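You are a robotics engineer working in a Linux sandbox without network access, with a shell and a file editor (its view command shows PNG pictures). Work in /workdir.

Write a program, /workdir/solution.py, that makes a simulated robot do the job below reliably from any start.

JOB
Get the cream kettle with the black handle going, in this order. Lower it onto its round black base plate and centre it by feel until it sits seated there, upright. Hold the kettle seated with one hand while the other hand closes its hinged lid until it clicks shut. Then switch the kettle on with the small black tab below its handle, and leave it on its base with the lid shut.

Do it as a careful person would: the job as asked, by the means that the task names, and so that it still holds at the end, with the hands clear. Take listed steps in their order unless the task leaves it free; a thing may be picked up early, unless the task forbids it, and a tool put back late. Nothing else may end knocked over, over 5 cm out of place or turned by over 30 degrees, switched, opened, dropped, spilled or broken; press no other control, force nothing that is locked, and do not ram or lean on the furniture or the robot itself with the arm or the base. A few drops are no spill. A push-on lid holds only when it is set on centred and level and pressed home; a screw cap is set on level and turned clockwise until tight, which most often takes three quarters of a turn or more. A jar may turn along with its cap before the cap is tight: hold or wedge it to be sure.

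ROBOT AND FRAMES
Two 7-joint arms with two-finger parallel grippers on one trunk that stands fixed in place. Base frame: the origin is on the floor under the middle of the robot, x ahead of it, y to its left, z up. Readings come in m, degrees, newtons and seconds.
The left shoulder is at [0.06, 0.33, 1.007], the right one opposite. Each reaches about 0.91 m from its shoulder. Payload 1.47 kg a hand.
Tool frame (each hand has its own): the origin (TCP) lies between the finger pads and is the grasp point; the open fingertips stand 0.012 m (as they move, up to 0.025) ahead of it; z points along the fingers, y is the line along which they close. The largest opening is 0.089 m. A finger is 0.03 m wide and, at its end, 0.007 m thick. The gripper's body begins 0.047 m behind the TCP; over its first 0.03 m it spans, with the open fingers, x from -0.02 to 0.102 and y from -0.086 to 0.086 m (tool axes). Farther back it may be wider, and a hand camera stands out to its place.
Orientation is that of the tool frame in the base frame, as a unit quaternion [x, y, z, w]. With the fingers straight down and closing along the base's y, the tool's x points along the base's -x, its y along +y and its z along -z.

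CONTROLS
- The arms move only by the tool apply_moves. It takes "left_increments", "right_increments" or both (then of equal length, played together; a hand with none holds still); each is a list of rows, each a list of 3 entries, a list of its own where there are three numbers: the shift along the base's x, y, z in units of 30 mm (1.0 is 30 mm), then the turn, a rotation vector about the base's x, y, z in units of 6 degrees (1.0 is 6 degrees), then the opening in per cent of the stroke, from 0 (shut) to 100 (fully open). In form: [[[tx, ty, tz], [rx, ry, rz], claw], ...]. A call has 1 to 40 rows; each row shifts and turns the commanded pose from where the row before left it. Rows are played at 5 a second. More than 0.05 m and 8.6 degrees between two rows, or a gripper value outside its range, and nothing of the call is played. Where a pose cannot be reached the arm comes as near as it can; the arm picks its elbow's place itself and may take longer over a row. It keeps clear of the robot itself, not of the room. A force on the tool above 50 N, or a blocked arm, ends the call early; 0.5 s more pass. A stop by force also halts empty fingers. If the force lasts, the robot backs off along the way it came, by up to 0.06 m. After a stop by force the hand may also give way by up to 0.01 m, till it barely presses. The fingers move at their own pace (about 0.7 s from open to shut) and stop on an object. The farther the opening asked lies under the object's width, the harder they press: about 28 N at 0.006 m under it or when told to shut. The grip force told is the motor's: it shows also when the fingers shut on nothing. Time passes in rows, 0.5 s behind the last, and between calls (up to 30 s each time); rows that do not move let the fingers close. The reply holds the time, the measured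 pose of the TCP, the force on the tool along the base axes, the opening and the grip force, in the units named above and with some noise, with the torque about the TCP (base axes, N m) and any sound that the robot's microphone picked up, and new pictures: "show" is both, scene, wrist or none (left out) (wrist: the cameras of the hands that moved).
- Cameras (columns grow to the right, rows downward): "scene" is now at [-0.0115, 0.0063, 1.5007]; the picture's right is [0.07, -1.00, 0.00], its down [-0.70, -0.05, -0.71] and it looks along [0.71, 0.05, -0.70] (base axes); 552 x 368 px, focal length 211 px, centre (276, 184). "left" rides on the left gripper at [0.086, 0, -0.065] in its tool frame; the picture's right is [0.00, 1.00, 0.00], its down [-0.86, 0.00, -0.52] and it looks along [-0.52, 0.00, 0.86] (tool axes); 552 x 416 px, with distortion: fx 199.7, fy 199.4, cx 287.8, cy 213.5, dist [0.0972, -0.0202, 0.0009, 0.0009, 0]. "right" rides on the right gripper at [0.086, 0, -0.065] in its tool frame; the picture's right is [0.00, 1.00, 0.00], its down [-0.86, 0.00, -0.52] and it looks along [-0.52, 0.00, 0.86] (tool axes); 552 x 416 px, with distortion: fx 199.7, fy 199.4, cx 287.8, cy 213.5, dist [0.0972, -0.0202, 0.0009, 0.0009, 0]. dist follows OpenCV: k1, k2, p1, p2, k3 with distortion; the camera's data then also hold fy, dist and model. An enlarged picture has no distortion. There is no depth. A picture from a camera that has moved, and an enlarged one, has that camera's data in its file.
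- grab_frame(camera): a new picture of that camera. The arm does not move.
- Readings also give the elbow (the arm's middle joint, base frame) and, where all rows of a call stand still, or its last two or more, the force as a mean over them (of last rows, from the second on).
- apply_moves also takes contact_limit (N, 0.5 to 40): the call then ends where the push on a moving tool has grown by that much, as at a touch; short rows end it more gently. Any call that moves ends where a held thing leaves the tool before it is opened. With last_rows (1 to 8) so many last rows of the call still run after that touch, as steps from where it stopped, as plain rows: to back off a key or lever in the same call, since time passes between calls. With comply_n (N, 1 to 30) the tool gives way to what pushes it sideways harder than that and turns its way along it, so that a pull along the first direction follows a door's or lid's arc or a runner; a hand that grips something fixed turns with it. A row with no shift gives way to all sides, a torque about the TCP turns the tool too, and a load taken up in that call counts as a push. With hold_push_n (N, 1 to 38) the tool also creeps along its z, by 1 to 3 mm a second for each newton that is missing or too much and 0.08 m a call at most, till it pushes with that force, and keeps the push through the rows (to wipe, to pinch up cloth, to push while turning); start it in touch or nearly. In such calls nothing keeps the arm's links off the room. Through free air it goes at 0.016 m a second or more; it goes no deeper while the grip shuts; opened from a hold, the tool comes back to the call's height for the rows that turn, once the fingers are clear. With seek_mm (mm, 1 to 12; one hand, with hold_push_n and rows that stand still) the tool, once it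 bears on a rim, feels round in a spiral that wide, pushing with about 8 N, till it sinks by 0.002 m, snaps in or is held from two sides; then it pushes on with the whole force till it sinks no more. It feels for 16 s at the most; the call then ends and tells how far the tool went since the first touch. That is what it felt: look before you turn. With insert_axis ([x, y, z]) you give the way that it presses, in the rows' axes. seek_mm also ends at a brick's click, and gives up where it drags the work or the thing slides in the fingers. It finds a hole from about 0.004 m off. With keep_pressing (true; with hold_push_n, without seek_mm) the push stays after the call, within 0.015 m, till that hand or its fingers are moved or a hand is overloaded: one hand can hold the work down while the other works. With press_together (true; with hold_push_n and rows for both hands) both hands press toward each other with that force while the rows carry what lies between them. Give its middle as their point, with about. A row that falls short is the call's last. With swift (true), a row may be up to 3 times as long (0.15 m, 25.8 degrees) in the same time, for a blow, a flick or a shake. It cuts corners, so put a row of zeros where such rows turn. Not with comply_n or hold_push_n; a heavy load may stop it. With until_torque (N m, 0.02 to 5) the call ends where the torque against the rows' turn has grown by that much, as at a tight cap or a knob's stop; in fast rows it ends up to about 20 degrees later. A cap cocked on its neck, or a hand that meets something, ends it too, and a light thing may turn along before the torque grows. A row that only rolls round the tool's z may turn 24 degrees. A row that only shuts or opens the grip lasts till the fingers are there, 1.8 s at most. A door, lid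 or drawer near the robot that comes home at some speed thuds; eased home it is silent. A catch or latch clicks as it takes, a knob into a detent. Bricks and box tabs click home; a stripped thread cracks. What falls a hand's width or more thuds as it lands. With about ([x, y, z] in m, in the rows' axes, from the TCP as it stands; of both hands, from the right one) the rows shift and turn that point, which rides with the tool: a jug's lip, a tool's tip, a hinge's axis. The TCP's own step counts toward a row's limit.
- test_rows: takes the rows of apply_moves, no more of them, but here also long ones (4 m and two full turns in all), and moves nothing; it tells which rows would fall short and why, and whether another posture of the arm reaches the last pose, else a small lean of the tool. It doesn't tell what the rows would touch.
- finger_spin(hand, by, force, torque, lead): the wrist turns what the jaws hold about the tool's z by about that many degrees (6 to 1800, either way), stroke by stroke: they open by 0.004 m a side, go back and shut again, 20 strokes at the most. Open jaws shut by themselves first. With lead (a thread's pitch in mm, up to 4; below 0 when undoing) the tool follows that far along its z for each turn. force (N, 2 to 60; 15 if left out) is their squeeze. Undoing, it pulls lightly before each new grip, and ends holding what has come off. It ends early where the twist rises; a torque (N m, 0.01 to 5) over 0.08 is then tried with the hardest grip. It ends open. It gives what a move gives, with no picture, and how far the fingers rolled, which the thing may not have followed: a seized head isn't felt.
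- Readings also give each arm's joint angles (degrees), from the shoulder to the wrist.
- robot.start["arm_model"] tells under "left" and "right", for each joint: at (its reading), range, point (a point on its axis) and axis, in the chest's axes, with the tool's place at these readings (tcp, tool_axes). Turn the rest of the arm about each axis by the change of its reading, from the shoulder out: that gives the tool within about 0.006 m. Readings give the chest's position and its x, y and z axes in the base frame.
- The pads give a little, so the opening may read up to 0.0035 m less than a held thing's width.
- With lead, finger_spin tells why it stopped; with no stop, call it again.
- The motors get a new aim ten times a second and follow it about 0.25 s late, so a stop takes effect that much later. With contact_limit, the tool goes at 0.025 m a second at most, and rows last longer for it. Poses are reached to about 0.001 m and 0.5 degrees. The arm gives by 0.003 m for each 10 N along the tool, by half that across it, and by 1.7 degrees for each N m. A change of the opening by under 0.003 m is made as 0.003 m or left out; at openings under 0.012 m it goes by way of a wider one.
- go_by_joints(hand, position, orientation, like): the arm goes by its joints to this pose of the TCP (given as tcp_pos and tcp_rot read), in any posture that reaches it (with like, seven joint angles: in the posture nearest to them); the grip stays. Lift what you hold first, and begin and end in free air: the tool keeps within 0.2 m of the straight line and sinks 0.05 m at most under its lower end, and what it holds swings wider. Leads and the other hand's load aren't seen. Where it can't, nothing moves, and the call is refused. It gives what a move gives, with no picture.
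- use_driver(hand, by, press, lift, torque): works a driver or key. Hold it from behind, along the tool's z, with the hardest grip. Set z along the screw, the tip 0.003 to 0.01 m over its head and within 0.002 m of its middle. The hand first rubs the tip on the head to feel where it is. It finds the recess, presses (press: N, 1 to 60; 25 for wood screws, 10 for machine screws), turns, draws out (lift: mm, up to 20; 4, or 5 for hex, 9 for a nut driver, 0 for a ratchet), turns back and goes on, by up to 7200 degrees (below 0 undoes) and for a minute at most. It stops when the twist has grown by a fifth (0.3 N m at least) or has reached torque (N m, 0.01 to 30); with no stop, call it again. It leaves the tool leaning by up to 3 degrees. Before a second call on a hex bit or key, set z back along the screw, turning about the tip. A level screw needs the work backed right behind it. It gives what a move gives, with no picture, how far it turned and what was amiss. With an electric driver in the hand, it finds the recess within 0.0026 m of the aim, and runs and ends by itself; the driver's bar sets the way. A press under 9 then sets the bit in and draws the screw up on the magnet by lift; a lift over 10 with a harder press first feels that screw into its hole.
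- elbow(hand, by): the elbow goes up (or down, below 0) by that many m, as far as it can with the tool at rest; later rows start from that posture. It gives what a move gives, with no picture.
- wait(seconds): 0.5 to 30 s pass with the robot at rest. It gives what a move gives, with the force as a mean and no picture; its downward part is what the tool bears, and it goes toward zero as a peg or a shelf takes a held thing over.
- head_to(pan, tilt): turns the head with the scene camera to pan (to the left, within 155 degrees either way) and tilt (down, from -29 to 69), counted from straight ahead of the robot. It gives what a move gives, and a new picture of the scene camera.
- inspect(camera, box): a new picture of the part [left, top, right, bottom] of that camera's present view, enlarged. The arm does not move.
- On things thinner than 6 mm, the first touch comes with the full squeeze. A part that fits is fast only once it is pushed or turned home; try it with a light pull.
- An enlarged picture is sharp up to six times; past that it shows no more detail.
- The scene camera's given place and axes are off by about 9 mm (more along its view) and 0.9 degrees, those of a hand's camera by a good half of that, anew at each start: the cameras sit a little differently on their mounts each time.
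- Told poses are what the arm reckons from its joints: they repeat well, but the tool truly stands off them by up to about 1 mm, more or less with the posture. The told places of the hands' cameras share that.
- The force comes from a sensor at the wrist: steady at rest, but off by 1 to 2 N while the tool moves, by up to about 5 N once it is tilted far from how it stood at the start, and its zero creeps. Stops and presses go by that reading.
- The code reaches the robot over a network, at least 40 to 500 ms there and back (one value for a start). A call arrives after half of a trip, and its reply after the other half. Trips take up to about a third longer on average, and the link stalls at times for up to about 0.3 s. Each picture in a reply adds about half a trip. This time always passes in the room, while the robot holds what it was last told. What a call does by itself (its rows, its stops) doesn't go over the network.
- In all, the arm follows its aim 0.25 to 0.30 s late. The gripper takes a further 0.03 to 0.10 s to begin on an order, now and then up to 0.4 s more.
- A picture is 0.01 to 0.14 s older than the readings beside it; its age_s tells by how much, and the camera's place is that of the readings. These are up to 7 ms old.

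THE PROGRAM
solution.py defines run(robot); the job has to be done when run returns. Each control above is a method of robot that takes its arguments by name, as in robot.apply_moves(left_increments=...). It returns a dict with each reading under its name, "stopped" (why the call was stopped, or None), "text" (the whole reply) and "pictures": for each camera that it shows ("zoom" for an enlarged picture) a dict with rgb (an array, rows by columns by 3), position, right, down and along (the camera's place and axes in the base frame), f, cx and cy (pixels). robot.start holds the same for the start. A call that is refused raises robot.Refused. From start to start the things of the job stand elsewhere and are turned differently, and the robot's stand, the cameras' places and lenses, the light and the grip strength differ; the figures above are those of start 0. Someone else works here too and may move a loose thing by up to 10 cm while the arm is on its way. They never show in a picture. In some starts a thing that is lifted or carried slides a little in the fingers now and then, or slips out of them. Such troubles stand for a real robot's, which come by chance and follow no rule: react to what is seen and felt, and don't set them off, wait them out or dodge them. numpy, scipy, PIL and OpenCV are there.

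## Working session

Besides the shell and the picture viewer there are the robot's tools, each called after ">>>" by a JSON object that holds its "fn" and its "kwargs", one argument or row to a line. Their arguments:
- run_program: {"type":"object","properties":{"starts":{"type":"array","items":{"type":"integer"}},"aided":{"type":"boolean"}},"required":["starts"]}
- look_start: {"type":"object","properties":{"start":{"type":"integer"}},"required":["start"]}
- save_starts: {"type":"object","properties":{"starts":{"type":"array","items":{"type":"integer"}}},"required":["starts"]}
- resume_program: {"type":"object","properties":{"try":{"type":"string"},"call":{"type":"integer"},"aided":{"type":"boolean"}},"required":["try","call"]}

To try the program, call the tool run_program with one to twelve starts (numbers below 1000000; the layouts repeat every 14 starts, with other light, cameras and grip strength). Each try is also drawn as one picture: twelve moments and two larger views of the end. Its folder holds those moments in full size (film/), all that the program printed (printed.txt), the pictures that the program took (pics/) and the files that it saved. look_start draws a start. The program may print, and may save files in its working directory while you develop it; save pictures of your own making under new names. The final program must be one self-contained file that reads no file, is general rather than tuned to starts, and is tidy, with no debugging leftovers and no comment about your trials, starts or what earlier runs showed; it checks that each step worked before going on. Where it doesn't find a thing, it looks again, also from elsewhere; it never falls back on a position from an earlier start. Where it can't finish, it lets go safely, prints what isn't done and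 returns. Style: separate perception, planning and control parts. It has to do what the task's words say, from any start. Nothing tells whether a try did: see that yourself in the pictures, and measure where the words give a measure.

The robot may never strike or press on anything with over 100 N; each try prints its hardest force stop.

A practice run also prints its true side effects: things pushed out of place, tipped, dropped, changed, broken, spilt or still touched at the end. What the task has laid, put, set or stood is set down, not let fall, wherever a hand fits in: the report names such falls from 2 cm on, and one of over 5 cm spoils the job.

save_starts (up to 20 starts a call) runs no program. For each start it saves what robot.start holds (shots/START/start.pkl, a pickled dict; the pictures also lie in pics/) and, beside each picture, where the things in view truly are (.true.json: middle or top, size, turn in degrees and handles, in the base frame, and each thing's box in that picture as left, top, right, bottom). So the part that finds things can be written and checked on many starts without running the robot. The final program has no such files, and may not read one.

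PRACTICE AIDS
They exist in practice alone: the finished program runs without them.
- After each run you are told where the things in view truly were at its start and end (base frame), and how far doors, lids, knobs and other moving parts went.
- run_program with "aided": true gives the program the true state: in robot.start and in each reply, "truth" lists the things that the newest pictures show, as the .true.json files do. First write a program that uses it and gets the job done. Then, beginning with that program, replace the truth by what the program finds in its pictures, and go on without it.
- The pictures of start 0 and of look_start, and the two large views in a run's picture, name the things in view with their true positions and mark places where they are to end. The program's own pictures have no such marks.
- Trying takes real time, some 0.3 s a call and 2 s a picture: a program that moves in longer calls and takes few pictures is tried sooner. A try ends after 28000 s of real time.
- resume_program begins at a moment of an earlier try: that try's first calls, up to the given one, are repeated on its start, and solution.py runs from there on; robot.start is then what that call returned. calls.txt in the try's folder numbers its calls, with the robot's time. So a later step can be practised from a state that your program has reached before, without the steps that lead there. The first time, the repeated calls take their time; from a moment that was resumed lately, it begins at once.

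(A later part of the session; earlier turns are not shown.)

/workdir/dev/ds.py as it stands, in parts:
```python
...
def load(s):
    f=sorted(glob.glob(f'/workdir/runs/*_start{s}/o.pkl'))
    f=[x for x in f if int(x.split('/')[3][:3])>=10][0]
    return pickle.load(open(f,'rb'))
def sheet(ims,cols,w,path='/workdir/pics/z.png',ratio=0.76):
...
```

View /workdir/pics/z.png

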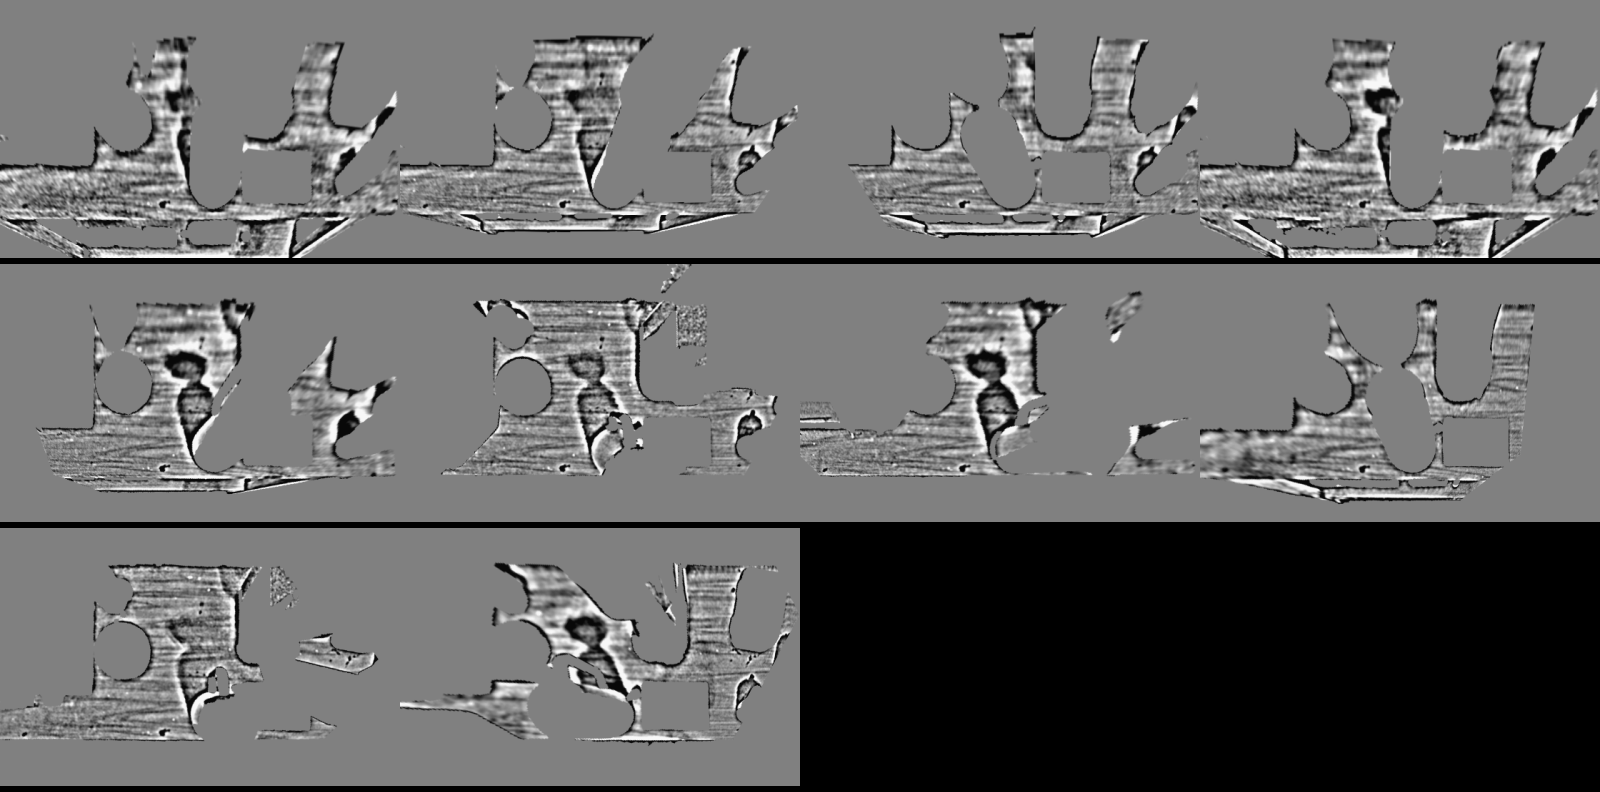

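```bash
cd /workdir; ls -la . dev runs; cat dev/p0_head.py dev/p1_view.py dev/p3_arm.py
```

```text
.:
total 40
drwxr-xr-x  7 agent agent  4096 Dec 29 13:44 .
drwxr-xr-x 22 root  root   4096 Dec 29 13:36 ..
drwxr-xr-x  2 agent agent  4096 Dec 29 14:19 dev
drwxr-xr-x  2 agent agent  4096 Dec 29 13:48 pics
drwxr-xr-x 16 agent agent  4096 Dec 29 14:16 runs
drwxr-xr-x 16 agent agent  4096 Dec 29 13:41 shots
-rw-r--r--  1 agent agent 10414 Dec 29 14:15 solution.py
drwxr-xr-x  3 agent agent  4096 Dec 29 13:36 start0

dev:
total 100
drwxr-xr-x 2 agent agent 4096 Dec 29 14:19 .
drwxr-xr-x 7 agent agent 4096 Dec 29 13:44 ..
-rw-r--r-- 1 agent agent 3272 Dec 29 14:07 base.py
-rw-r--r-- 1 agent agent 1681 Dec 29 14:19 cal.pkl
-rw-r--r-- 1 agent agent  738 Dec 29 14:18 ds.py
-rw-r--r-- 1 agent agent  885 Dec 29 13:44 e1.py
-rw-r--r-- 1 agent agent 1576 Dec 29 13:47 e2.py
-rw-r--r-- 1 agent agent 1652 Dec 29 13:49 e3.py
-rw-r--r-- 1 agent agent 1742 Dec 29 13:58 e4.py
-rw-r--r-- 1 agent agent 1320 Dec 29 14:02 e5.py
-rw-r--r-- 1 agent agent 2435 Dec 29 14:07 e6.py
-rw-r--r-- 1 agent agent 1037 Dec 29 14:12 e7.py
-rw-r--r-- 1 agent agent 2334 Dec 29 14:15 e8.py
-rw-r--r-- 1 agent agent 1728 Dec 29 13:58 kin.py
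-rw-r--r-- 1 agent agent  623 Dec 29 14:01 mont.py
-rw-r--r-- 1 agent agent 1622 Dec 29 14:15 p0_head.py
-rw-r--r-- 1 agent agent 8060 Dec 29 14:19 p1_view.py
-rw-r--r-- 1 agent agent 6458 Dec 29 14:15 p3_arm.py
-rw-r--r-- 1 agent agent  963 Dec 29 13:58 t1.py
-rw-r--r-- 1 agent agent  660 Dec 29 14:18 t2.py
-rw-r--r-- 1 agent agent  916 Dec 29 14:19 t3.py
-rw-r--r-- 1 agent agent 1587 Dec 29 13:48 v1.py
-rw-r--r-- 1 agent agent 1572 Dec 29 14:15 v2.py

runs:
total 64
drwxr-xr-x 16 agent agent 4096 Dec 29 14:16 .
drwxr-xr-x  7 agent agent 4096 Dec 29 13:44 ..
drwxr-xr-x  4 agent agent 4096 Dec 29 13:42 002_start4
drwxr-xr-x  4 agent agent 4096 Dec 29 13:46 003_start4
drwxr-xr-x  4 agent agent 4096 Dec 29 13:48 004_start4
drwxr-xr-x  4 agent agent 4096 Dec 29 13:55 005_start4
drwxr-xr-x  4 agent agent 4096 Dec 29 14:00 006_start4
drwxr-xr-x  4 agent agent 4096 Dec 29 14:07 007_start4
drwxr-xr-x  4 agent agent 4096 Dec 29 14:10 008_start4
drwxr-xr-x  4 agent agent 4096 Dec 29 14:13 009_start1
drwxr-xr-x  4 agent agent 4096 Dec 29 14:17 010_start0
drwxr-xr-x  4 agent agent 4096 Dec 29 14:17 010_start1
drwxr-xr-x  4 agent agent 4096 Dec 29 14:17 010_start11
drwxr-xr-x  4 agent agent 4096 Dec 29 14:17 010_start3
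drwxr-xr-x  4 agent agent 4096 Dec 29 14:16 010_start8
drwxr-xr-x  4 agent agent 4096 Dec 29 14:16 010_start9
"""Seat a kettle on its base, shut its lid and switch it on, with a two-armed robot.

The kettle is too heavy to be held level by a pinch on its handle, so it is carried with both
fingers spread inside the handle's loop. Units are metres, degrees and newtons, in the base frame.
"""
import math
from dataclasses import dataclass, field, replace

import cv2
import numpy as np
from scipy import ndimage
from scipy.optimize import least_squares
from scipy.spatial.transform import Rotation

HANDS = ("left", "right")
OTHER = {"left": "right", "right": "left"}
OUTWARD = {"left": 1.0, "right": -1.0}
UP = np.array([0.0, 0.0, 1.0])


class Trouble(Exception):
    """A step did not work out."""


def heading(angle):
    """The level unit vector at that angle from the base's x."""
    return np.array([math.cos(math.radians(angle)), math.sin(math.radians(angle)), 0.0])


def bearing(vector):
    return math.degrees(math.atan2(vector[1], vector[0]))


def wrap(angle):
    return (angle + 180.0) % 360.0 - 180.0


def turn(vector):
    """The rotation matrix of a rotation vector in degrees."""
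    return Rotation.from_rotvec(vector, degrees=True).as_matrix()


def turn_between(start, end):
    return Rotation.from_matrix(end @ start.T).as_rotvec(degrees=True)


def tool_frame(yaw, pitch, roll=0.0):
    """Fingers toward yaw and pitch degrees below level; the camera is on top at no roll."""
    ahead, tilt = heading(yaw), math.radians(pitch)
    z = ahead * math.cos(tilt) - UP * math.sin(tilt)
    x = ahead * math.sin(tilt) + UP * math.cos(tilt)
    return np.column_stack([x, np.cross(z, x), z]) @ turn(UP * roll)


# ======================================================================================
# Perception: cameras and the counter
# ======================================================================================

class View:
    """One picture, with its camera's place corrected by what is known of its mount."""

    def __init__(self, camera, picture, mounts):
        self.camera, self.mounts = camera, mounts
        self.told_place = np.array(picture["position"], float)
        axes = np.array([picture["right"], picture["down"], picture["along"]], float)
        self.told_axes = Rotation.from_matrix(axes).as_matrix()
        self.focal = np.array([picture["f"], picture.get("fy", picture["f"])], float)
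        self.centre = np.array([picture["cx"], picture["cy"]], float) - 0.5
        self.distortion = np.array(picture.get("dist", np.zeros(5)), float)
        self.size = np.array(picture["rgb"].shape[1::-1])
        logs = np.log(cv2.GaussianBlur(picture["rgb"].astype(np.float32), (0, 0), 0.8) + 6.0)
        self.light = logs.mean(2)
        self.warmth = logs[..., 0] - logs[..., 2]
        self.green = logs[..., 1] - 0.5 * (logs[..., 0] + logs[..., 2])

    def placed(self, mount=None):
        """The camera's place and its axes as rows; a mount is a shift and a turn in those axes."""
        mount = self.mounts[self.camera] if mount is None else mount
        return self.told_place + mount[:3] @ self.told_axes, turn(mount[3:]).T @ self.told_axes

    def project(self, points):
        """The points' pixels, and whether each lies in the picture."""
        place, axes = self.placed()
        local = (points - place) @ axes.T
        flat = np.clip(local[..., :2] / np.maximum(local[..., 2:], 1e-3), -1.6, 1.6)
        k1, k2, p1, p2, _ = self.distortion
        x, y = flat[..., 0], flat[..., 1]
        square = np.minimum(x * x + y * y, 3.5)
        radial = 1 + k1 * square + k2 * square ** 2
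        bent = np.stack([x * radial + 2 * p1 * x * y + p2 * (square + 2 * x * x),
                         y * radial + p1 * (square + 2 * y * y) + 2 * p2 * x * y], -1)
        pixels = bent * self.focal + self.centre
        inside = (local[..., 2] > 0.02) & np.all((pixels >= 1) & (pixels <= self.size - 2), -1)
        return pixels, inside

    def sample(self, layer, pixels):
        return ndimage.map_coordinates(layer, [pixels[..., 1], pixels[..., 0]], order=1, mode="nearest")

    def at(self, layer, points):
        """A layer's values where the points appear; zero outside the picture."""
        pixels, inside = self.project(points)
        return self.sample(layer, pixels) * inside

    def wood(self):
        """Where a whole picture shows the wooden counter: its warmest large part."""
        lit = self.light > np.percentile(self.light, 95) - 1.7
        warmth = cv2.GaussianBlur(self.warmth, (0, 0), 0.7)
        mask = lit & (warmth > np.percentile(warmth[lit], 92) - 0.19) & (np.abs(self.green) < 0.2)
        labels, _ = ndimage.label(ndimage.binary_opening(mask, np.ones((3, 3))))
        return ((labels > 0) & (np.bincount(labels.ravel())[labels] > 250)).astype(np.float32)


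def level_grid(x_range, y_range, step, height):
    x, y = np.meshgrid(np.arange(*x_range, step), np.arange(*y_range, step), indexing="ij")
    return np.stack([x, y, np.full_like(x, height)], -1)


def grain_layer(view):
    """The fine pattern of the wood in a picture; zero on everything else."""
    mask = ndimage.binary_erosion(view.wood(), iterations=2).astype(np.float32)
    mean = cv2.GaussianBlur(view.light * mask, (0, 0), 4) / (cv2.GaussianBlur(mask, (0, 0), 4) + 1e-4)
    return np.clip(view.light - mean, -0.08, 0.08) * mask


def rough_counter_height(views):
    """The height at which the pictures agree best on where the wood is."""
    woods = [view.wood() for view in views]
    heights = np.arange(0.72, 1.0, 0.01)
    scores = []
    for height in heights:
        grid = level_grid((0.3, 1.0), (-0.8, 0.8), 0.01, height)
        votes = sum(view.at(wood, grid) for view, wood in zip(views, woods))
        scores.append((votes ** 3).sum() / (votes ** 2).sum())
    return float(heights[np.argmax(scores)])


def match_grain(views, grains, height, reach):
    """Patches of the counter that two pictures share: both views, both places, and a weight."""
    step, half = 0.0025, 18
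    grid = level_grid((0.2, 1.1), (-0.9, 0.9), step, height)
    maps = [view.at(grain, grid) for view, grain in zip(views, grains)]
    cover = [cv2.blur((m != 0).astype(np.float32), (2 * half, 2 * half)) for m in maps]
    edge, found = half + reach, []
    for row in range(edge, grid.shape[0] - edge, half):
        for column in range(edge, grid.shape[1] - edge, half):
            seen = [i for i in range(len(views)) if cover[i][row, column] > 0.6]
            for first, second in ((a, b) for a in seen for b in seen if a < b):
                patch = maps[first][row - half:row + half, column - half:column + half]
                area = maps[second][row - edge:row + edge, column - edge:column + edge]
                score = cv2.matchTemplate(area, patch, cv2.TM_CCORR_NORMED)
                r, c = np.unravel_index(np.argmax(score), score.shape)
                if score[r, c] < 0.5 or min(r, c) == 0 or max(r, c) == 2 * reach:
                    continue
                near = score[r - 1:r + 2, c - 1:c + 2].astype(float)
                slope = np.array([near[2, 1] - near[0, 1], near[1, 2] - near[1, 0]]) / 2
                skew = (near[0, 2] + near[2, 0] - near[0, 0] - near[2, 2]) / 4
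                curve = np.array([[2 * near[1, 1] - near[0, 1] - near[2, 1], skew],
                                  [skew, 2 * near[1, 1] - near[1, 0] - near[1, 2]]])
                if np.linalg.eigvalsh(curve)[0] < 0.004:
                    continue
                shift = (np.array([r, c]) - reach + np.linalg.solve(curve, slope)) * step
                weight = np.linalg.cholesky(curve / (1.05 - near[1, 1])).T / step
                found.append((first, second, grid[row, column], grid[row, column] + [*shift, 0.0], weight))
    return [np.array(part) for part in zip(*found)]


def calibrate(views, mounts):
    """Fits the cameras' mounts so that all pictures agree on the counter; returns its height."""
    cameras = sorted(mounts)
    spread = np.concatenate([np.array([0.005, 0.005, 0.008, 0.5, 0.5, 0.5]) * (1.7 if c == "scene" else 1)
                             for c in cameras])
    grains = [grain_layer(view) for view in views]
    rough = rough_counter_height(views)
    height = max(rough + np.arange(-0.04, 0.041, 0.02),
                 key=lambda h: sum(map(len, match_grain(views[::2], grains[::2], h, 8))))
    for reach in (12, 5, 3):
        matches = match_grain(views, grains, height, reach)
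        if not matches or len(matches[0]) < 40:
            raise Trouble("the pictures share too little of the counter")
        first, second, here, there, weight = matches
        places, axes = map(np.array, zip(*(view.placed() for view in views)))
        rays = [np.einsum("nij,nj->ni", axes[i], p - places[i]) for i, p in ((first, here), (second, there))]

        def misfit(values):
            fitted = dict(zip(cameras, (values[:-1] * spread).reshape(-1, 6)))
            places, axes = map(np.array, zip(*(view.placed(fitted[view.camera]) for view in views)))
            hits = []
            for index, ray in zip((first, second), rays):
                way = np.einsum("nji,nj->ni", axes[index], ray)
                hits.append(places[index, :2] + way[:, :2] * (values[-1] - places[index, 2:]) / way[:, 2:])
            return np.r_[2.0 * np.einsum("nij,nj->ni", weight, hits[0] - hits[1]).ravel(), 0.7 * values[:-1]]

        values = np.r_[np.concatenate([mounts[c] for c in cameras]) / spread, height]
        for loss in ("soft_l1", "cauchy"):
            values = least_squares(misfit, values, loss=loss, x_scale="jac", max_nfev=30).x
        mounts.update(zip(cameras, (values[:-1] * spread).reshape(-1, 6)))
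        height = float(values[-1])
    return height


# ======================================================================================
# Planning: the arms
# ======================================================================================

# Spheres (link, forward, outward, up, radius) round the upright arm, from its shoulder.
ARM_SPHERES = np.array([
    (0, 0.0, 0.0, -0.13, 0.06), (1, 0.0, 0.0, -0.02, 0.095),
    (2, 0.0, 0.0, 0.09, 0.08), (2, 0.0, 0.0, 0.17, 0.055),
    (3, 0.02, 0.0, 0.24, 0.07), (3, 0.052, 0.0, 0.293, 0.085),
    (4, 0.0, 0.0, 0.35, 0.075), (4, -0.025, 0.0, 0.42, 0.06), (4, -0.025, 0.0, 0.47, 0.05),
    (5, -0.025, 0.0, 0.52, 0.048), (5, -0.025, 0.035, 0.57, 0.048), (5, -0.025, 0.05, 0.635, 0.046),
    (6, -0.025, -0.005, 0.635, 0.055), (6, -0.065, 0.0, 0.635, 0.055), (6, -0.101, 0.0, 0.63, 0.055),
    (6, -0.101, 0.0, 0.68, 0.046)])
# Spheres (x, y, z, radius) round the gripper's body and camera, in the tool frame.
GRIPPER_SPHERES = np.array([
    (0.0, 0.0, -0.175, 0.052), (0.0, 0.018, -0.13, 0.041), (0.0, -0.018, -0.13, 0.041),
    (0.004, 0.024, -0.097, 0.035), (0.004, -0.024, -0.097, 0.035), (0.003, 0.0, -0.07, 0.026),
    (0.003, 0.032, -0.07, 0.026), (0.003, -0.032, -0.07, 0.026), (-0.038, 0.0, -0.102, 0.025),
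    (0.06, 0.0, -0.108, 0.018), (0.092, 0.0, -0.08, 0.027)])
FULL_OPENING = 0.089
FINGER_SPHERES = 6


def hand_spheres(opening):
    """The spheres round a hand at that opening; the last FINGER_SPHERES are the fingers."""
    half, back = opening / 2, 0.013 * (opening / FULL_OPENING) ** 2
    knuckles = [(0.0, side * (0.04 + 0.7 * half), -0.046 - 0.45 * half, 0.015) for side in (1, -1)]
    fingers = [(0.0, side * (half + aside), ahead - back, radius) for side in (1, -1)
               for aside, ahead, radius in ((0.016, -0.032, 0.017), (0.003, -0.012, 0.014),
                                            (0.0, 0.011, 0.014))]
    return np.vstack([GRIPPER_SPHERES, knuckles, fingers])


class Arm:
    """The kinematics of one arm, for many postures at a time."""

    def __init__(self, start, hand):
        model = start["arm_model"][hand]
        chest, origin = np.array(start["chest axes"]).T, np.array(start["chest position"])
        self.hand = hand
        self.low, self.high = np.array(model["range"]).T
        self.points = np.array(model["point"]) @ chest.T + origin
        self.axes = np.array(model["axis"]) @ chest.T
        self.axes /= np.linalg.norm(self.axes, axis=1, keepdims=True)
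        self.tcp = chest @ np.array(model["tcp"]) + origin
        self.tool = Rotation.from_matrix(chest @ np.array(model["tool_axes"]).T).as_matrix()
        tcp, tool, points, axes, _ = self.forward(-np.array(model["at"]))
        self.tcp, self.tool, self.points, self.axes = tcp[0], tool[0], points[0], axes[0]
        self.shoulder = self.points[1]
        self.centres = self.shoulder + ARM_SPHERES[:, 1:4] * [1.0, OUTWARD[hand], 1.0]

    def forward(self, postures):
        """The tool's place and axes, each joint's point and axis, and each link's motion."""
        angles = np.radians(np.atleast_2d(postures))[:, :, None, None]
        frame, shift = np.tile(np.eye(3), (len(angles), 1, 1)), np.zeros((len(angles), 3))
        points, axes, links = [], [], [(frame, shift)]
        for joint, (point, axis) in enumerate(zip(self.points, self.axes)):
            points.append(frame @ point + shift)
            axes.append(frame @ axis)
            cross = np.cross(np.eye(3), axis)
            angle = angles[:, joint]
            frame = frame @ (np.eye(3) + np.sin(angle) * cross + (1 - np.cos(angle)) * (cross @ cross))
            shift = points[-1] - frame @ point
            links.append((frame, shift))
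        return frame @ self.tcp + shift, frame @ self.tool, np.stack(points, 1), np.stack(axes, 1), links

    def pose(self, posture):
        place, frame = self.forward(posture)[:2]
        return place[0], frame[0]

    def solve(self, postures, place, frame, steps):
        """Moves the postures to the pose by the least joint motion, as the robot itself does.

        Returns them and how far each still is from the pose."""
        postures = np.array(np.atleast_2d(postures), float)
        for step in range(steps + 1):
            tcp, tool, points, axes, _ = self.forward(postures)
            twist = Rotation.from_matrix(frame @ tool.transpose(0, 2, 1)).as_rotvec()
            error = np.concatenate([place - tcp, 0.3 * twist], 1)
            miss = np.linalg.norm(error, axis=1)
            if step == steps or miss.max() < 2e-4:
                return postures, miss
            columns = np.concatenate([np.cross(axes, tcp[:, None] - points), 0.3 * axes], 2)
            gram = columns.transpose(0, 2, 1) @ columns + 2e-4 * np.eye(6)
            change = (columns @ np.linalg.solve(gram, error[..., None]))[..., 0]
            change *= 0.4 / np.maximum(0.4, np.abs(change).max(1, keepdims=True))
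            postures = np.clip(postures + np.degrees(change), self.low, self.high)

    def postures_for(self, place, frame, count=60):
        """Different elbow-up postures that put the tool at that pose."""
        wrist = place - 0.247 * frame[:, 2]
        if np.linalg.norm(wrist - self.shoulder) > 0.71:
            return np.empty((0, 7))
        facing = -OUTWARD[self.hand] * bearing(wrist - self.shoulder)
        spread = np.random.default_rng(0).uniform(-1, 1, (count, 7)) * [50, 40, 70, 50, 170, 50, 170]
        postures, miss = self.solve(spread + [facing, 10, 0, 80, 0, 50, 0], place, frame, 30)
        postures = postures[(miss < 5e-4) & (np.abs(postures[:, [0, 2]]).max(1) < 125)]
        return postures[np.unique(np.round(postures / 15), axis=0, return_index=True)[1]]

    def leeway(self, postures):
        """How far each posture is from a joint's end stop or a stretched elbow."""
        return np.minimum(np.minimum(postures - self.low, self.high - postures).min(1),
                          postures[:, 3] - 23.0)

    def spheres(self, postures, opening):
        """Centres (posture, sphere, 3) and radii of the spheres round the arm and its hand."""
        tcp, tool, _, _, links = self.forward(postures)
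        hand = hand_spheres(opening)
        arm = [links[int(link)][0] @ centre + links[int(link)][1]
               for link, centre in zip(ARM_SPHERES[:, 0], self.centres)]
        held = tcp[:, None] + hand[:, :3] @ tool.transpose(0, 2, 1)
        return np.concatenate([np.stack(arm, 1), held], 1), np.r_[ARM_SPHERES[:, 4], hand[:, 3]]
```

```bash
cd /workdir; cat dev/base.py dev/e8.py dev/ds.py dev/t3.py dev/mont.py
```

```text
import numpy as np, pickle, math
from scipy.spatial.transform import Rotation as Rot
np.set_printoptions(precision=4, suppress=True, linewidth=160)
UP=np.array([0,0,1.0])
def heading(deg):
    a=math.radians(deg); return np.array([math.cos(a),math.sin(a),0.0])
def tool_frame(yaw,pitch,roll=0.0):
    """fingers point along heading yaw, pitch degrees below level; camera on top at roll 0"""
    p=math.radians(pitch); h=heading(yaw)
    z=h*math.cos(p)-UP*math.sin(p); x=h*math.sin(p)+UP*math.cos(p)
    R=np.column_stack([x,np.cross(z,x),z])
    return R@Rot.from_euler('z',roll,degrees=True).as_matrix()
class Ctl:
    def __init__(s,robot):
        s.r=robot; s.last=robot.start; s.claw={h:min(100,100*robot.start[h+'_opening']/0.0888) for h in('left','right')}; s.truth={}
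        s.note(robot.start); s.cmd={h:s.pose(h) for h in('left','right')}
    def note(s,rep):
        if 'left_tcp_pos' in rep: s.last=rep
        for t in rep.get('truth') or []: s.truth[t['name']]=t
        return rep
    def pose(s,h):
        return np.array(s.last[h+'_tcp_pos']),Rot.from_quat(s.last[h+'_tcp_rot']).as_matrix()
    def rows(s,h,p,R=None,claw=None,step=0.03,turn=6.0,frm=None):
        p0,R0=frm or s.cmd[h]
        if R is None: R=R0
        d=np.asarray(p)-p0; w=Rot.from_matrix(R@R0.T).as_rotvec(degrees=True)
        n=max(1,math.ceil(np.linalg.norm(d)/step),math.ceil(np.linalg.norm(w)/turn))
        if claw is not None: s.claw[h]=claw
        return [[(d/n/0.03).tolist(),(w/n/6).tolist(),s.claw[h]] for _ in range(n)]
    def play(s,h,rows,**kw):
        for i in range(0,len(rows),40):
            rep=s.note(s.r.apply_moves(**{h+'_increments':rows[i:i+40]},**kw))
            if rep['stopped']: print('STOP',rep['stopped']); s.cmd[h]=s.pose(h); break
            p,R=s.cmd[h]
            for r in rows[i:i+40]: p=p+np.array(r[0])*0.03; R=Rot.from_rotvec(np.array(r[1])*6,degrees=True).as_matrix()@R
            s.cmd[h]=(p,R)
        return rep
    def move(s,h,p,R=None,claw=None,step=0.03,turn=6.0,**kw):
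        return s.play(h,s.rows(h,p,R,claw,step,turn),**kw)
    def still(s,h,n=3,claw=None,**kw):
        if claw is not None: s.claw[h]=claw
        return s.play(h,[[[0,0,0],[0,0,0],s.claw[h]]]*n,**kw)
    def joints(s,h,p,R,like=None):
        kw={} if like is None else {'like':[float(v) for v in like]}
        s.cmd[h]=(np.array(p,float),R)
        return s.note(s.r.go_by_joints(hand=h,position=[float(v) for v in p],orientation=Rot.from_matrix(R).as_quat().tolist(),**kw))
    def show(s,h,tag=''):
        L=s.last
        print(tag,'t',L['t'],'p',L[h+'_tcp_pos'],'F',L[h+'_ft_force'],'T',L[h+'_wrist_torque'],'open',L[h+'_opening'],L[h+'_finger_force'],'q',L[h+'_joint angles'])
    def kt(s):
        k=s.truth['kettle']; ax=np.array(k['centre'])-0.031*heading(k['yaw']); ax[2]=k['foot_top_z'][0]
        return ax,k['yaw']

def kp(ax,psi,u,v,z): return ax+u*heading(psi)+v*heading(psi+90)+UP*z
def proj(p,P):
    d=np.array(P)-p['position']; z=d@p['along']
    return p['cx']+p['f']*(d@p['right'])/z, p['cy']+p['f']*(d@p['down'])/z
def zoom(robot,cam,pic,P,h):
    u,v=proj(pic,P); H,W=pic['rgb'].shape[:2]
    return robot.inspect(camera=cam,box=[int(max(0,u-h*1.33)),int(max(0,v-h)),int(min(W,u+h*1.33)),int(min(H,v+h))])['pictures']['zoom']
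import pickle
def proj(p,P):
    d=np.array(P)-p['position']; z=d@p['along']; x=d@p['right']/z; y=d@p['down']/z
    k=p.get('dist',np.zeros(5)); r2=x*x+y*y; s=1+k[0]*r2+k[1]*r2*r2
    return p['cx']+p['f']*x*s, p['cy']+p['f']*y*s, z
def run(robot):
    st=robot.start; arms={h:Arm(st,h) for h in HANDS}; data=[]; truth={}
    def keep(rep,cam,kind,key=None):
        for t in rep.get('truth') or []: truth[t['name']]=t
        p=rep['pictures'][key or cam]
        data.append(dict(cam=cam,kind=kind,pic=p,read={k:v for k,v in rep.items() if k not in('pictures','text','arm_model')}))
        return p
    def go(h,q):
        p,R=arms[h].pose(np.array(q,float))
        return robot.go_by_joints(hand=h,position=p.tolist(),orientation=Rotation.from_matrix(R).as_quat().tolist(),like=[float(v) for v in q])
    def zooms(cam,p,kind):
        b=truth.get('kettle base'); 
        for name,P,rad in (('kettle',np.array(truth['kettle']['centre'])+UP*0.04,0.19),('base',b and np.array(b.get('top',b.get('centre'))),0.13)):
            if P is None: continue
            u,v,z=proj(p,P); h=p['f']*rad/z; H,W=p['rgb'].shape[:2]
            if not(20<u<W-20 and 20<v<H-20): continue
            keep(robot.inspect(camera=cam,box=[int(max(0,u-h)),int(max(0,v-h)),int(min(W,u+h)),int(min(H,v+h))]),cam,kind+'_'+name,'zoom')
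    for cam in ('scene','left','right'): keep(st,cam,'start')
    PARK=[0,-35,0,75,0,110,-135]
    for h in HANDS: go(h,PARK)
    k=np.array(truth['kettle']['centre'])
    p=keep(robot.head_to(pan=bearing(k),tilt=45),'scene','S'); zooms('scene',p,'S')
    b=truth['kettle base']; mid=(k+np.array(b.get('top',b.get('centre'))))/2
    for h in HANDS:
        a=arms[h]; s=OUTWARD[h]; f=bearing(mid-a.shoulder)
        for name,da,r,z,pitch,j7 in (('C',-10,0.33,1.29,75,-165),('B',0,0.56,1.30,55,0),('A',35,0.40,1.33,90,125)):
            az=f+s*da; P=a.shoulder+r*heading(az); P[2]=z
            q,m=a.solve(np.array([-s*az,-10,0,70,0,70,0.]),P,tool_frame(az,pitch),30); q=q[0]; q[6]=j7
            rep=go(h,q); print(h,name,q.round(),m)
            p=keep(robot.grab_frame(camera=h),h,name); data[-1]['read']={k:v for k,v in rep.items() if k not in('pictures','text')}; zooms(h,p,name)
        go(h,PARK)
    pickle.dump(dict(data=data,truth=truth,start={k:v for k,v in st.items() if k!='pictures'}),open('o.pkl','wb'))
import pickle,glob,numpy as np,cv2
def load(s):
    f=sorted(glob.glob(f'/workdir/runs/*_start{s}/o.pkl'))
    f=[x for x in f if int(x.split('/')[3][:3])>=10][0]
    return pickle.load(open(f,'rb'))
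def sheet(ims,cols,w,path='/workdir/pics/z.png',ratio=0.76):
    out=[]
    for im in ims:
        if im.ndim==2: im=np.dstack([im]*3)
        hh=int(w*ratio); s=min(w/im.shape[1],hh/im.shape[0]); im=cv2.resize(im,None,fx=s,fy=s,interpolation=cv2.INTER_AREA if s<1 else cv2.INTER_CUBIC)
        o=np.zeros((hh,w,3),'u1'); o[:im.shape[0],:im.shape[1]]=im[:hh,:w]; out.append(o)
    while len(out)%cols: out.append(np.zeros_like(out[0]))
    cv2.imwrite(path,np.vstack([np.hstack(out[i:i+cols]) for i in range(0,len(out),cols)])[:,:,::-1])
from ds import *
import time,sys
for f in ('p0_head','p1_view'): exec(open(f+'.py').read())
np.set_printoptions(precision=2,suppress=True,linewidth=170)
ims=[]; cal={}
for s in (0,1,3,8,9,11):
    D=load(s); mounts={c:np.zeros(6) for c in('left','right','scene')}
    views=[View(x['cam'],x['pic'],mounts) for x in D['data'] if '_' not in x['kind']]
    t=time.time(); print(s,rough_counter_height(views)); h=calibrate(views,mounts)
    m=match_grain(views,[grain_layer(v) for v in views],h,3); d=(m[3]-m[2])[:,:2]
    print('  h',round(h,4),len(d),np.median(np.abs(d),0)*1000,round(time.time()-t,1),*[ (mounts[c]*[1000,1000,1000,1,1,1]) for c in mounts])
    cal[s]=(h,mounts)
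    if s==3:
        g=level_grid((0.2,1.1),(-0.7,0.7),0.0025,h)
        for v in views: ims.append(np.clip(128+1500*v.at(grain_layer(v),g),0,255).astype('u1')[::-1,::-1])
pickle.dump(cal,open('cal.pkl','wb'))
sheet(ims,4,400,ratio=0.66)
import sys,cv2,numpy as np,glob
# usage: mont.py cols width files...
cols=int(sys.argv[1]); w=int(sys.argv[2]); fs=sys.argv[3:]
ims=[]
for f in fs:
    im=cv2.imread(f); hh=int(w*0.76); s=min(w/im.shape[1],hh/im.shape[0]); im=cv2.resize(im,None,fx=s,fy=s,interpolation=cv2.INTER_AREA if s<1 else cv2.INTER_CUBIC)
    o=np.zeros((hh,w,3),'u1'); o[:im.shape[0],:im.shape[1]]=im[:hh,:w]; cv2.putText(o,f.split('/')[-1][:-4],(3,14),0,.5,(0,255,255),1); ims.append(o)
while len(ims)%cols: ims.append(np.zeros_like(ims[0]))
cv2.imwrite('/workdir/pics/z.png',np.vstack([np.hstack(ims[i:i+cols]) for i in range(0,len(ims),cols)]))
```

```bash
cd /workdir/dev; cat > t4.py <<'E'
from ds import *
import sys
D=load(int(sys.argv[1]))
print([ (x['cam'],x['kind'],x['pic']['rgb'].shape) for x in D['data']])
print(D['truth'].keys()); print(D['truth']['kettle']); print(D['truth']['kettle base'])
sheet([x['pic']['rgb'] for x in D['data'] if '_' not in x['kind']],4,460)
E
python3 t4.py 3; cat e6.py e7.py
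```

```text
[('scene', 'start', (368, 552, 3)), ('left', 'start', (416, 552, 3)), ('right', 'start', (416, 552, 3)), ('scene', 'S', (368, 552, 3)), ('scene', 'S_kettle', (368, 552, 3)), ('scene', 'S_base', (368, 552, 3)), ('left', 'C', (416, 552, 3)), ('left', 'C_kettle', (417, 552, 3)), ('left', 'C_base', (417, 552, 3)), ('left', 'B', (416, 552, 3)), ('left', 'B_kettle', (417, 552, 3)), ('left', 'B_base', (417, 552, 3)), ('left', 'A', (416, 552, 3)), ('left', 'A_kettle', (417, 552, 3)), ('left', 'A_base', (417, 552, 3)), ('right', 'C', (416, 552, 3)), ('right', 'C_kettle', (417, 552, 3)), ('right', 'C_base', (417, 552, 3)), ('right', 'B', (416, 552, 3)), ('right', 'B_kettle', (417, 552, 3)), ('right', 'B_base', (417, 552, 3)), ('right', 'A', (416, 552, 3)), ('right', 'A_kettle', (417, 552, 3)), ('right', 'A_base', (417, 552, 3))]
dict_keys(['kettle', 'kettle base', 'kettle lid', 'kettle switch', 'microwave power dial', 'coffee machine lid', 'microwave timer dial', 'microwave door', 'coffee jug'])
{'name': 'kettle', 'centre': [0.484, -0.044, 0.958], 'size': [0.219, 0.156, 0.196], 'yaw': 6.0, 'tilt': 0, 'foot_top_z': [0.86, 1.056], 'handles': [[0.577, -0.033, 0.973]]}
{'name': 'kettle base', 'top': [0.666, 0.26, 0.877], 'size': [0.02, 0.02], 'yaw': 102.0}
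def tr(c,robot,tag):
    c.note(robot.grab_frame(camera='scene')); k=c.truth['kettle']; b=c.truth['kettle base']; print('   ',tag,k['centre'],k['yaw'],'tilt',k['tilt'],'lid',c.truth['kettle lid']['now'],'sw',c.truth['kettle switch']['now'])
def run(robot):
    c=Ctl(robot); h='right'; out={}
    ax,psi=c.kt(); B=np.array([0.586,0.257,0.877])
    rep=c.move('left',[0.42,0.25,1.12],tool_frame(0,70,180)); c.show('left')
    rep=c.move('left',[0.42,0.25,0.98],tool_frame(0,60,180),show='wrist'); pic=rep['pictures']['left']
    out['base']=zoom(robot,'left',pic,B,60); out['foot']=zoom(robot,'left',pic,ax+UP*0.03,70)
    c.move('left',[0.3,0.35,1.3])
    # lid
    R=tool_frame(20,35); tip=0.018
    piv=kp(ax,psi,0.061,0,0.199)
    def P(a,r=0.105,off=0.018):
        a=np.radians(a); d=-heading(psi)*np.cos(a)+UP*np.sin(a); n=heading(psi)*np.sin(a)+UP*np.cos(a)
        return piv+r*d+off*n-R[:,2]*tip
    c.move(h,[0.3,-0.15,1.35]); c.move(h,P(105)+UP*0.1,R,claw=0); c.move(h,P(105),R); c.show(h,'start')
    for a in (88,82,76,70,60,50,40,30,20):
        c.move(h,P(a),R,step=0.005); c.still(h,3); L=c.last; print(a,L['right_mean force'],L.get('sound'),[l for l in L['text'].split('\n') if 'sound' in l or 'heard' in l]); tr(c,robot,'')
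    p=kp(ax,psi,-0.017,0,0.25)-R[:,2]*tip; c.move(h,p,R,step=0.01)
    for k in range(22):
        p=p-UP*0.002; rep=c.play(h,c.rows(h,p,R)+[[[0,0,0],[0,0,0],0]]*2); L=c.last; print(round(p[2],4),L['right_tcp_pos'][2],L['right_mean force'],[k for k in rep if 'left' not in k and 'right' not in k and k not in('stopped','text','t','chest position','chest axes','head pan, tilt','truth','pictures')])
        if 'click' in rep['text']: print(rep['text'][-200:]); break
        if L['right_mean force'][2]>40: break
    c.move(h,p+UP*0.08,R); tr(c,robot,'lid')
    # switch
    R=tool_frame(psi-60+180,50); s=ax+0.115*heading(psi-60)+UP*0.026
    p=s+UP*0.02-R[:,2]*tip
    c.move(h,p+UP*0.25-0.08*heading(psi+120),R); c.move(h,p-0.05*R[:,2],R); c.move(h,p,R,step=0.01,show='wrist')
    for k in range(18):
        p=p-UP*0.002; rep=c.play(h,c.rows(h,p,R)+[[[0,0,0],[0,0,0],0]]*2); L=c.last; print(round(p[2],4),L['right_tcp_pos'][2],L['right_mean force'],'click' in rep['text'])
        if 'click' in rep['text']: print(rep['text'][-200:])
        if L['right_mean force'][2]>20: break
    c.move(h,p+UP*0.03-R[:,2]*0.04,R,show='wrist'); tr(c,robot,'sw')
    pickle.dump(out,open('o.pkl','wb'))
def run(robot):
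    c=Ctl(robot); out=[]; arms={h:Arm(robot.start,h) for h in('left','right')}
    def go(h,q):
        p,R,_,_=arms[h].fk(np.array(q,float))
        try: c.joints(h,p[0],R[0],like=q)
        except robot.Refused as e: print('refused',e)
        print(h,q,c.last[h+'_joint angles'],c.last['t'],p[0])
    def keep(rep,cam):
        out.append((cam,rep['pictures'][cam],{h:c.last[h+'_joint angles'] for h in arms}))
    go('right',[0,-35,0,75,0,110,-160]); go('left',[0,-35,0,75,0,110,-160])
    for pan,tilt in ((70,25),(-10,15),(-70,25)):
        keep(c.note(robot.head_to(pan=pan,tilt=tilt)),'scene')
    robot.head_to(pan=-20,tilt=45)
    go('right',[0,-35,0,75,0,110,-60]); go('right',[0,-20,0,80,70,110,-60]); go('right',[0,-20,0,80,100,110,-150])
    keep(robot.grab_frame(camera='right'),'right')
    go('left',[0,0,0,75,0,60,0]); keep(robot.grab_frame(camera='right'),'right')
    go('left',[0,0,0,75,-90,60,0]); keep(robot.grab_frame(camera='right'),'right')
    pickle.dump((out,robot.start),open('o.pkl','wb'))
```

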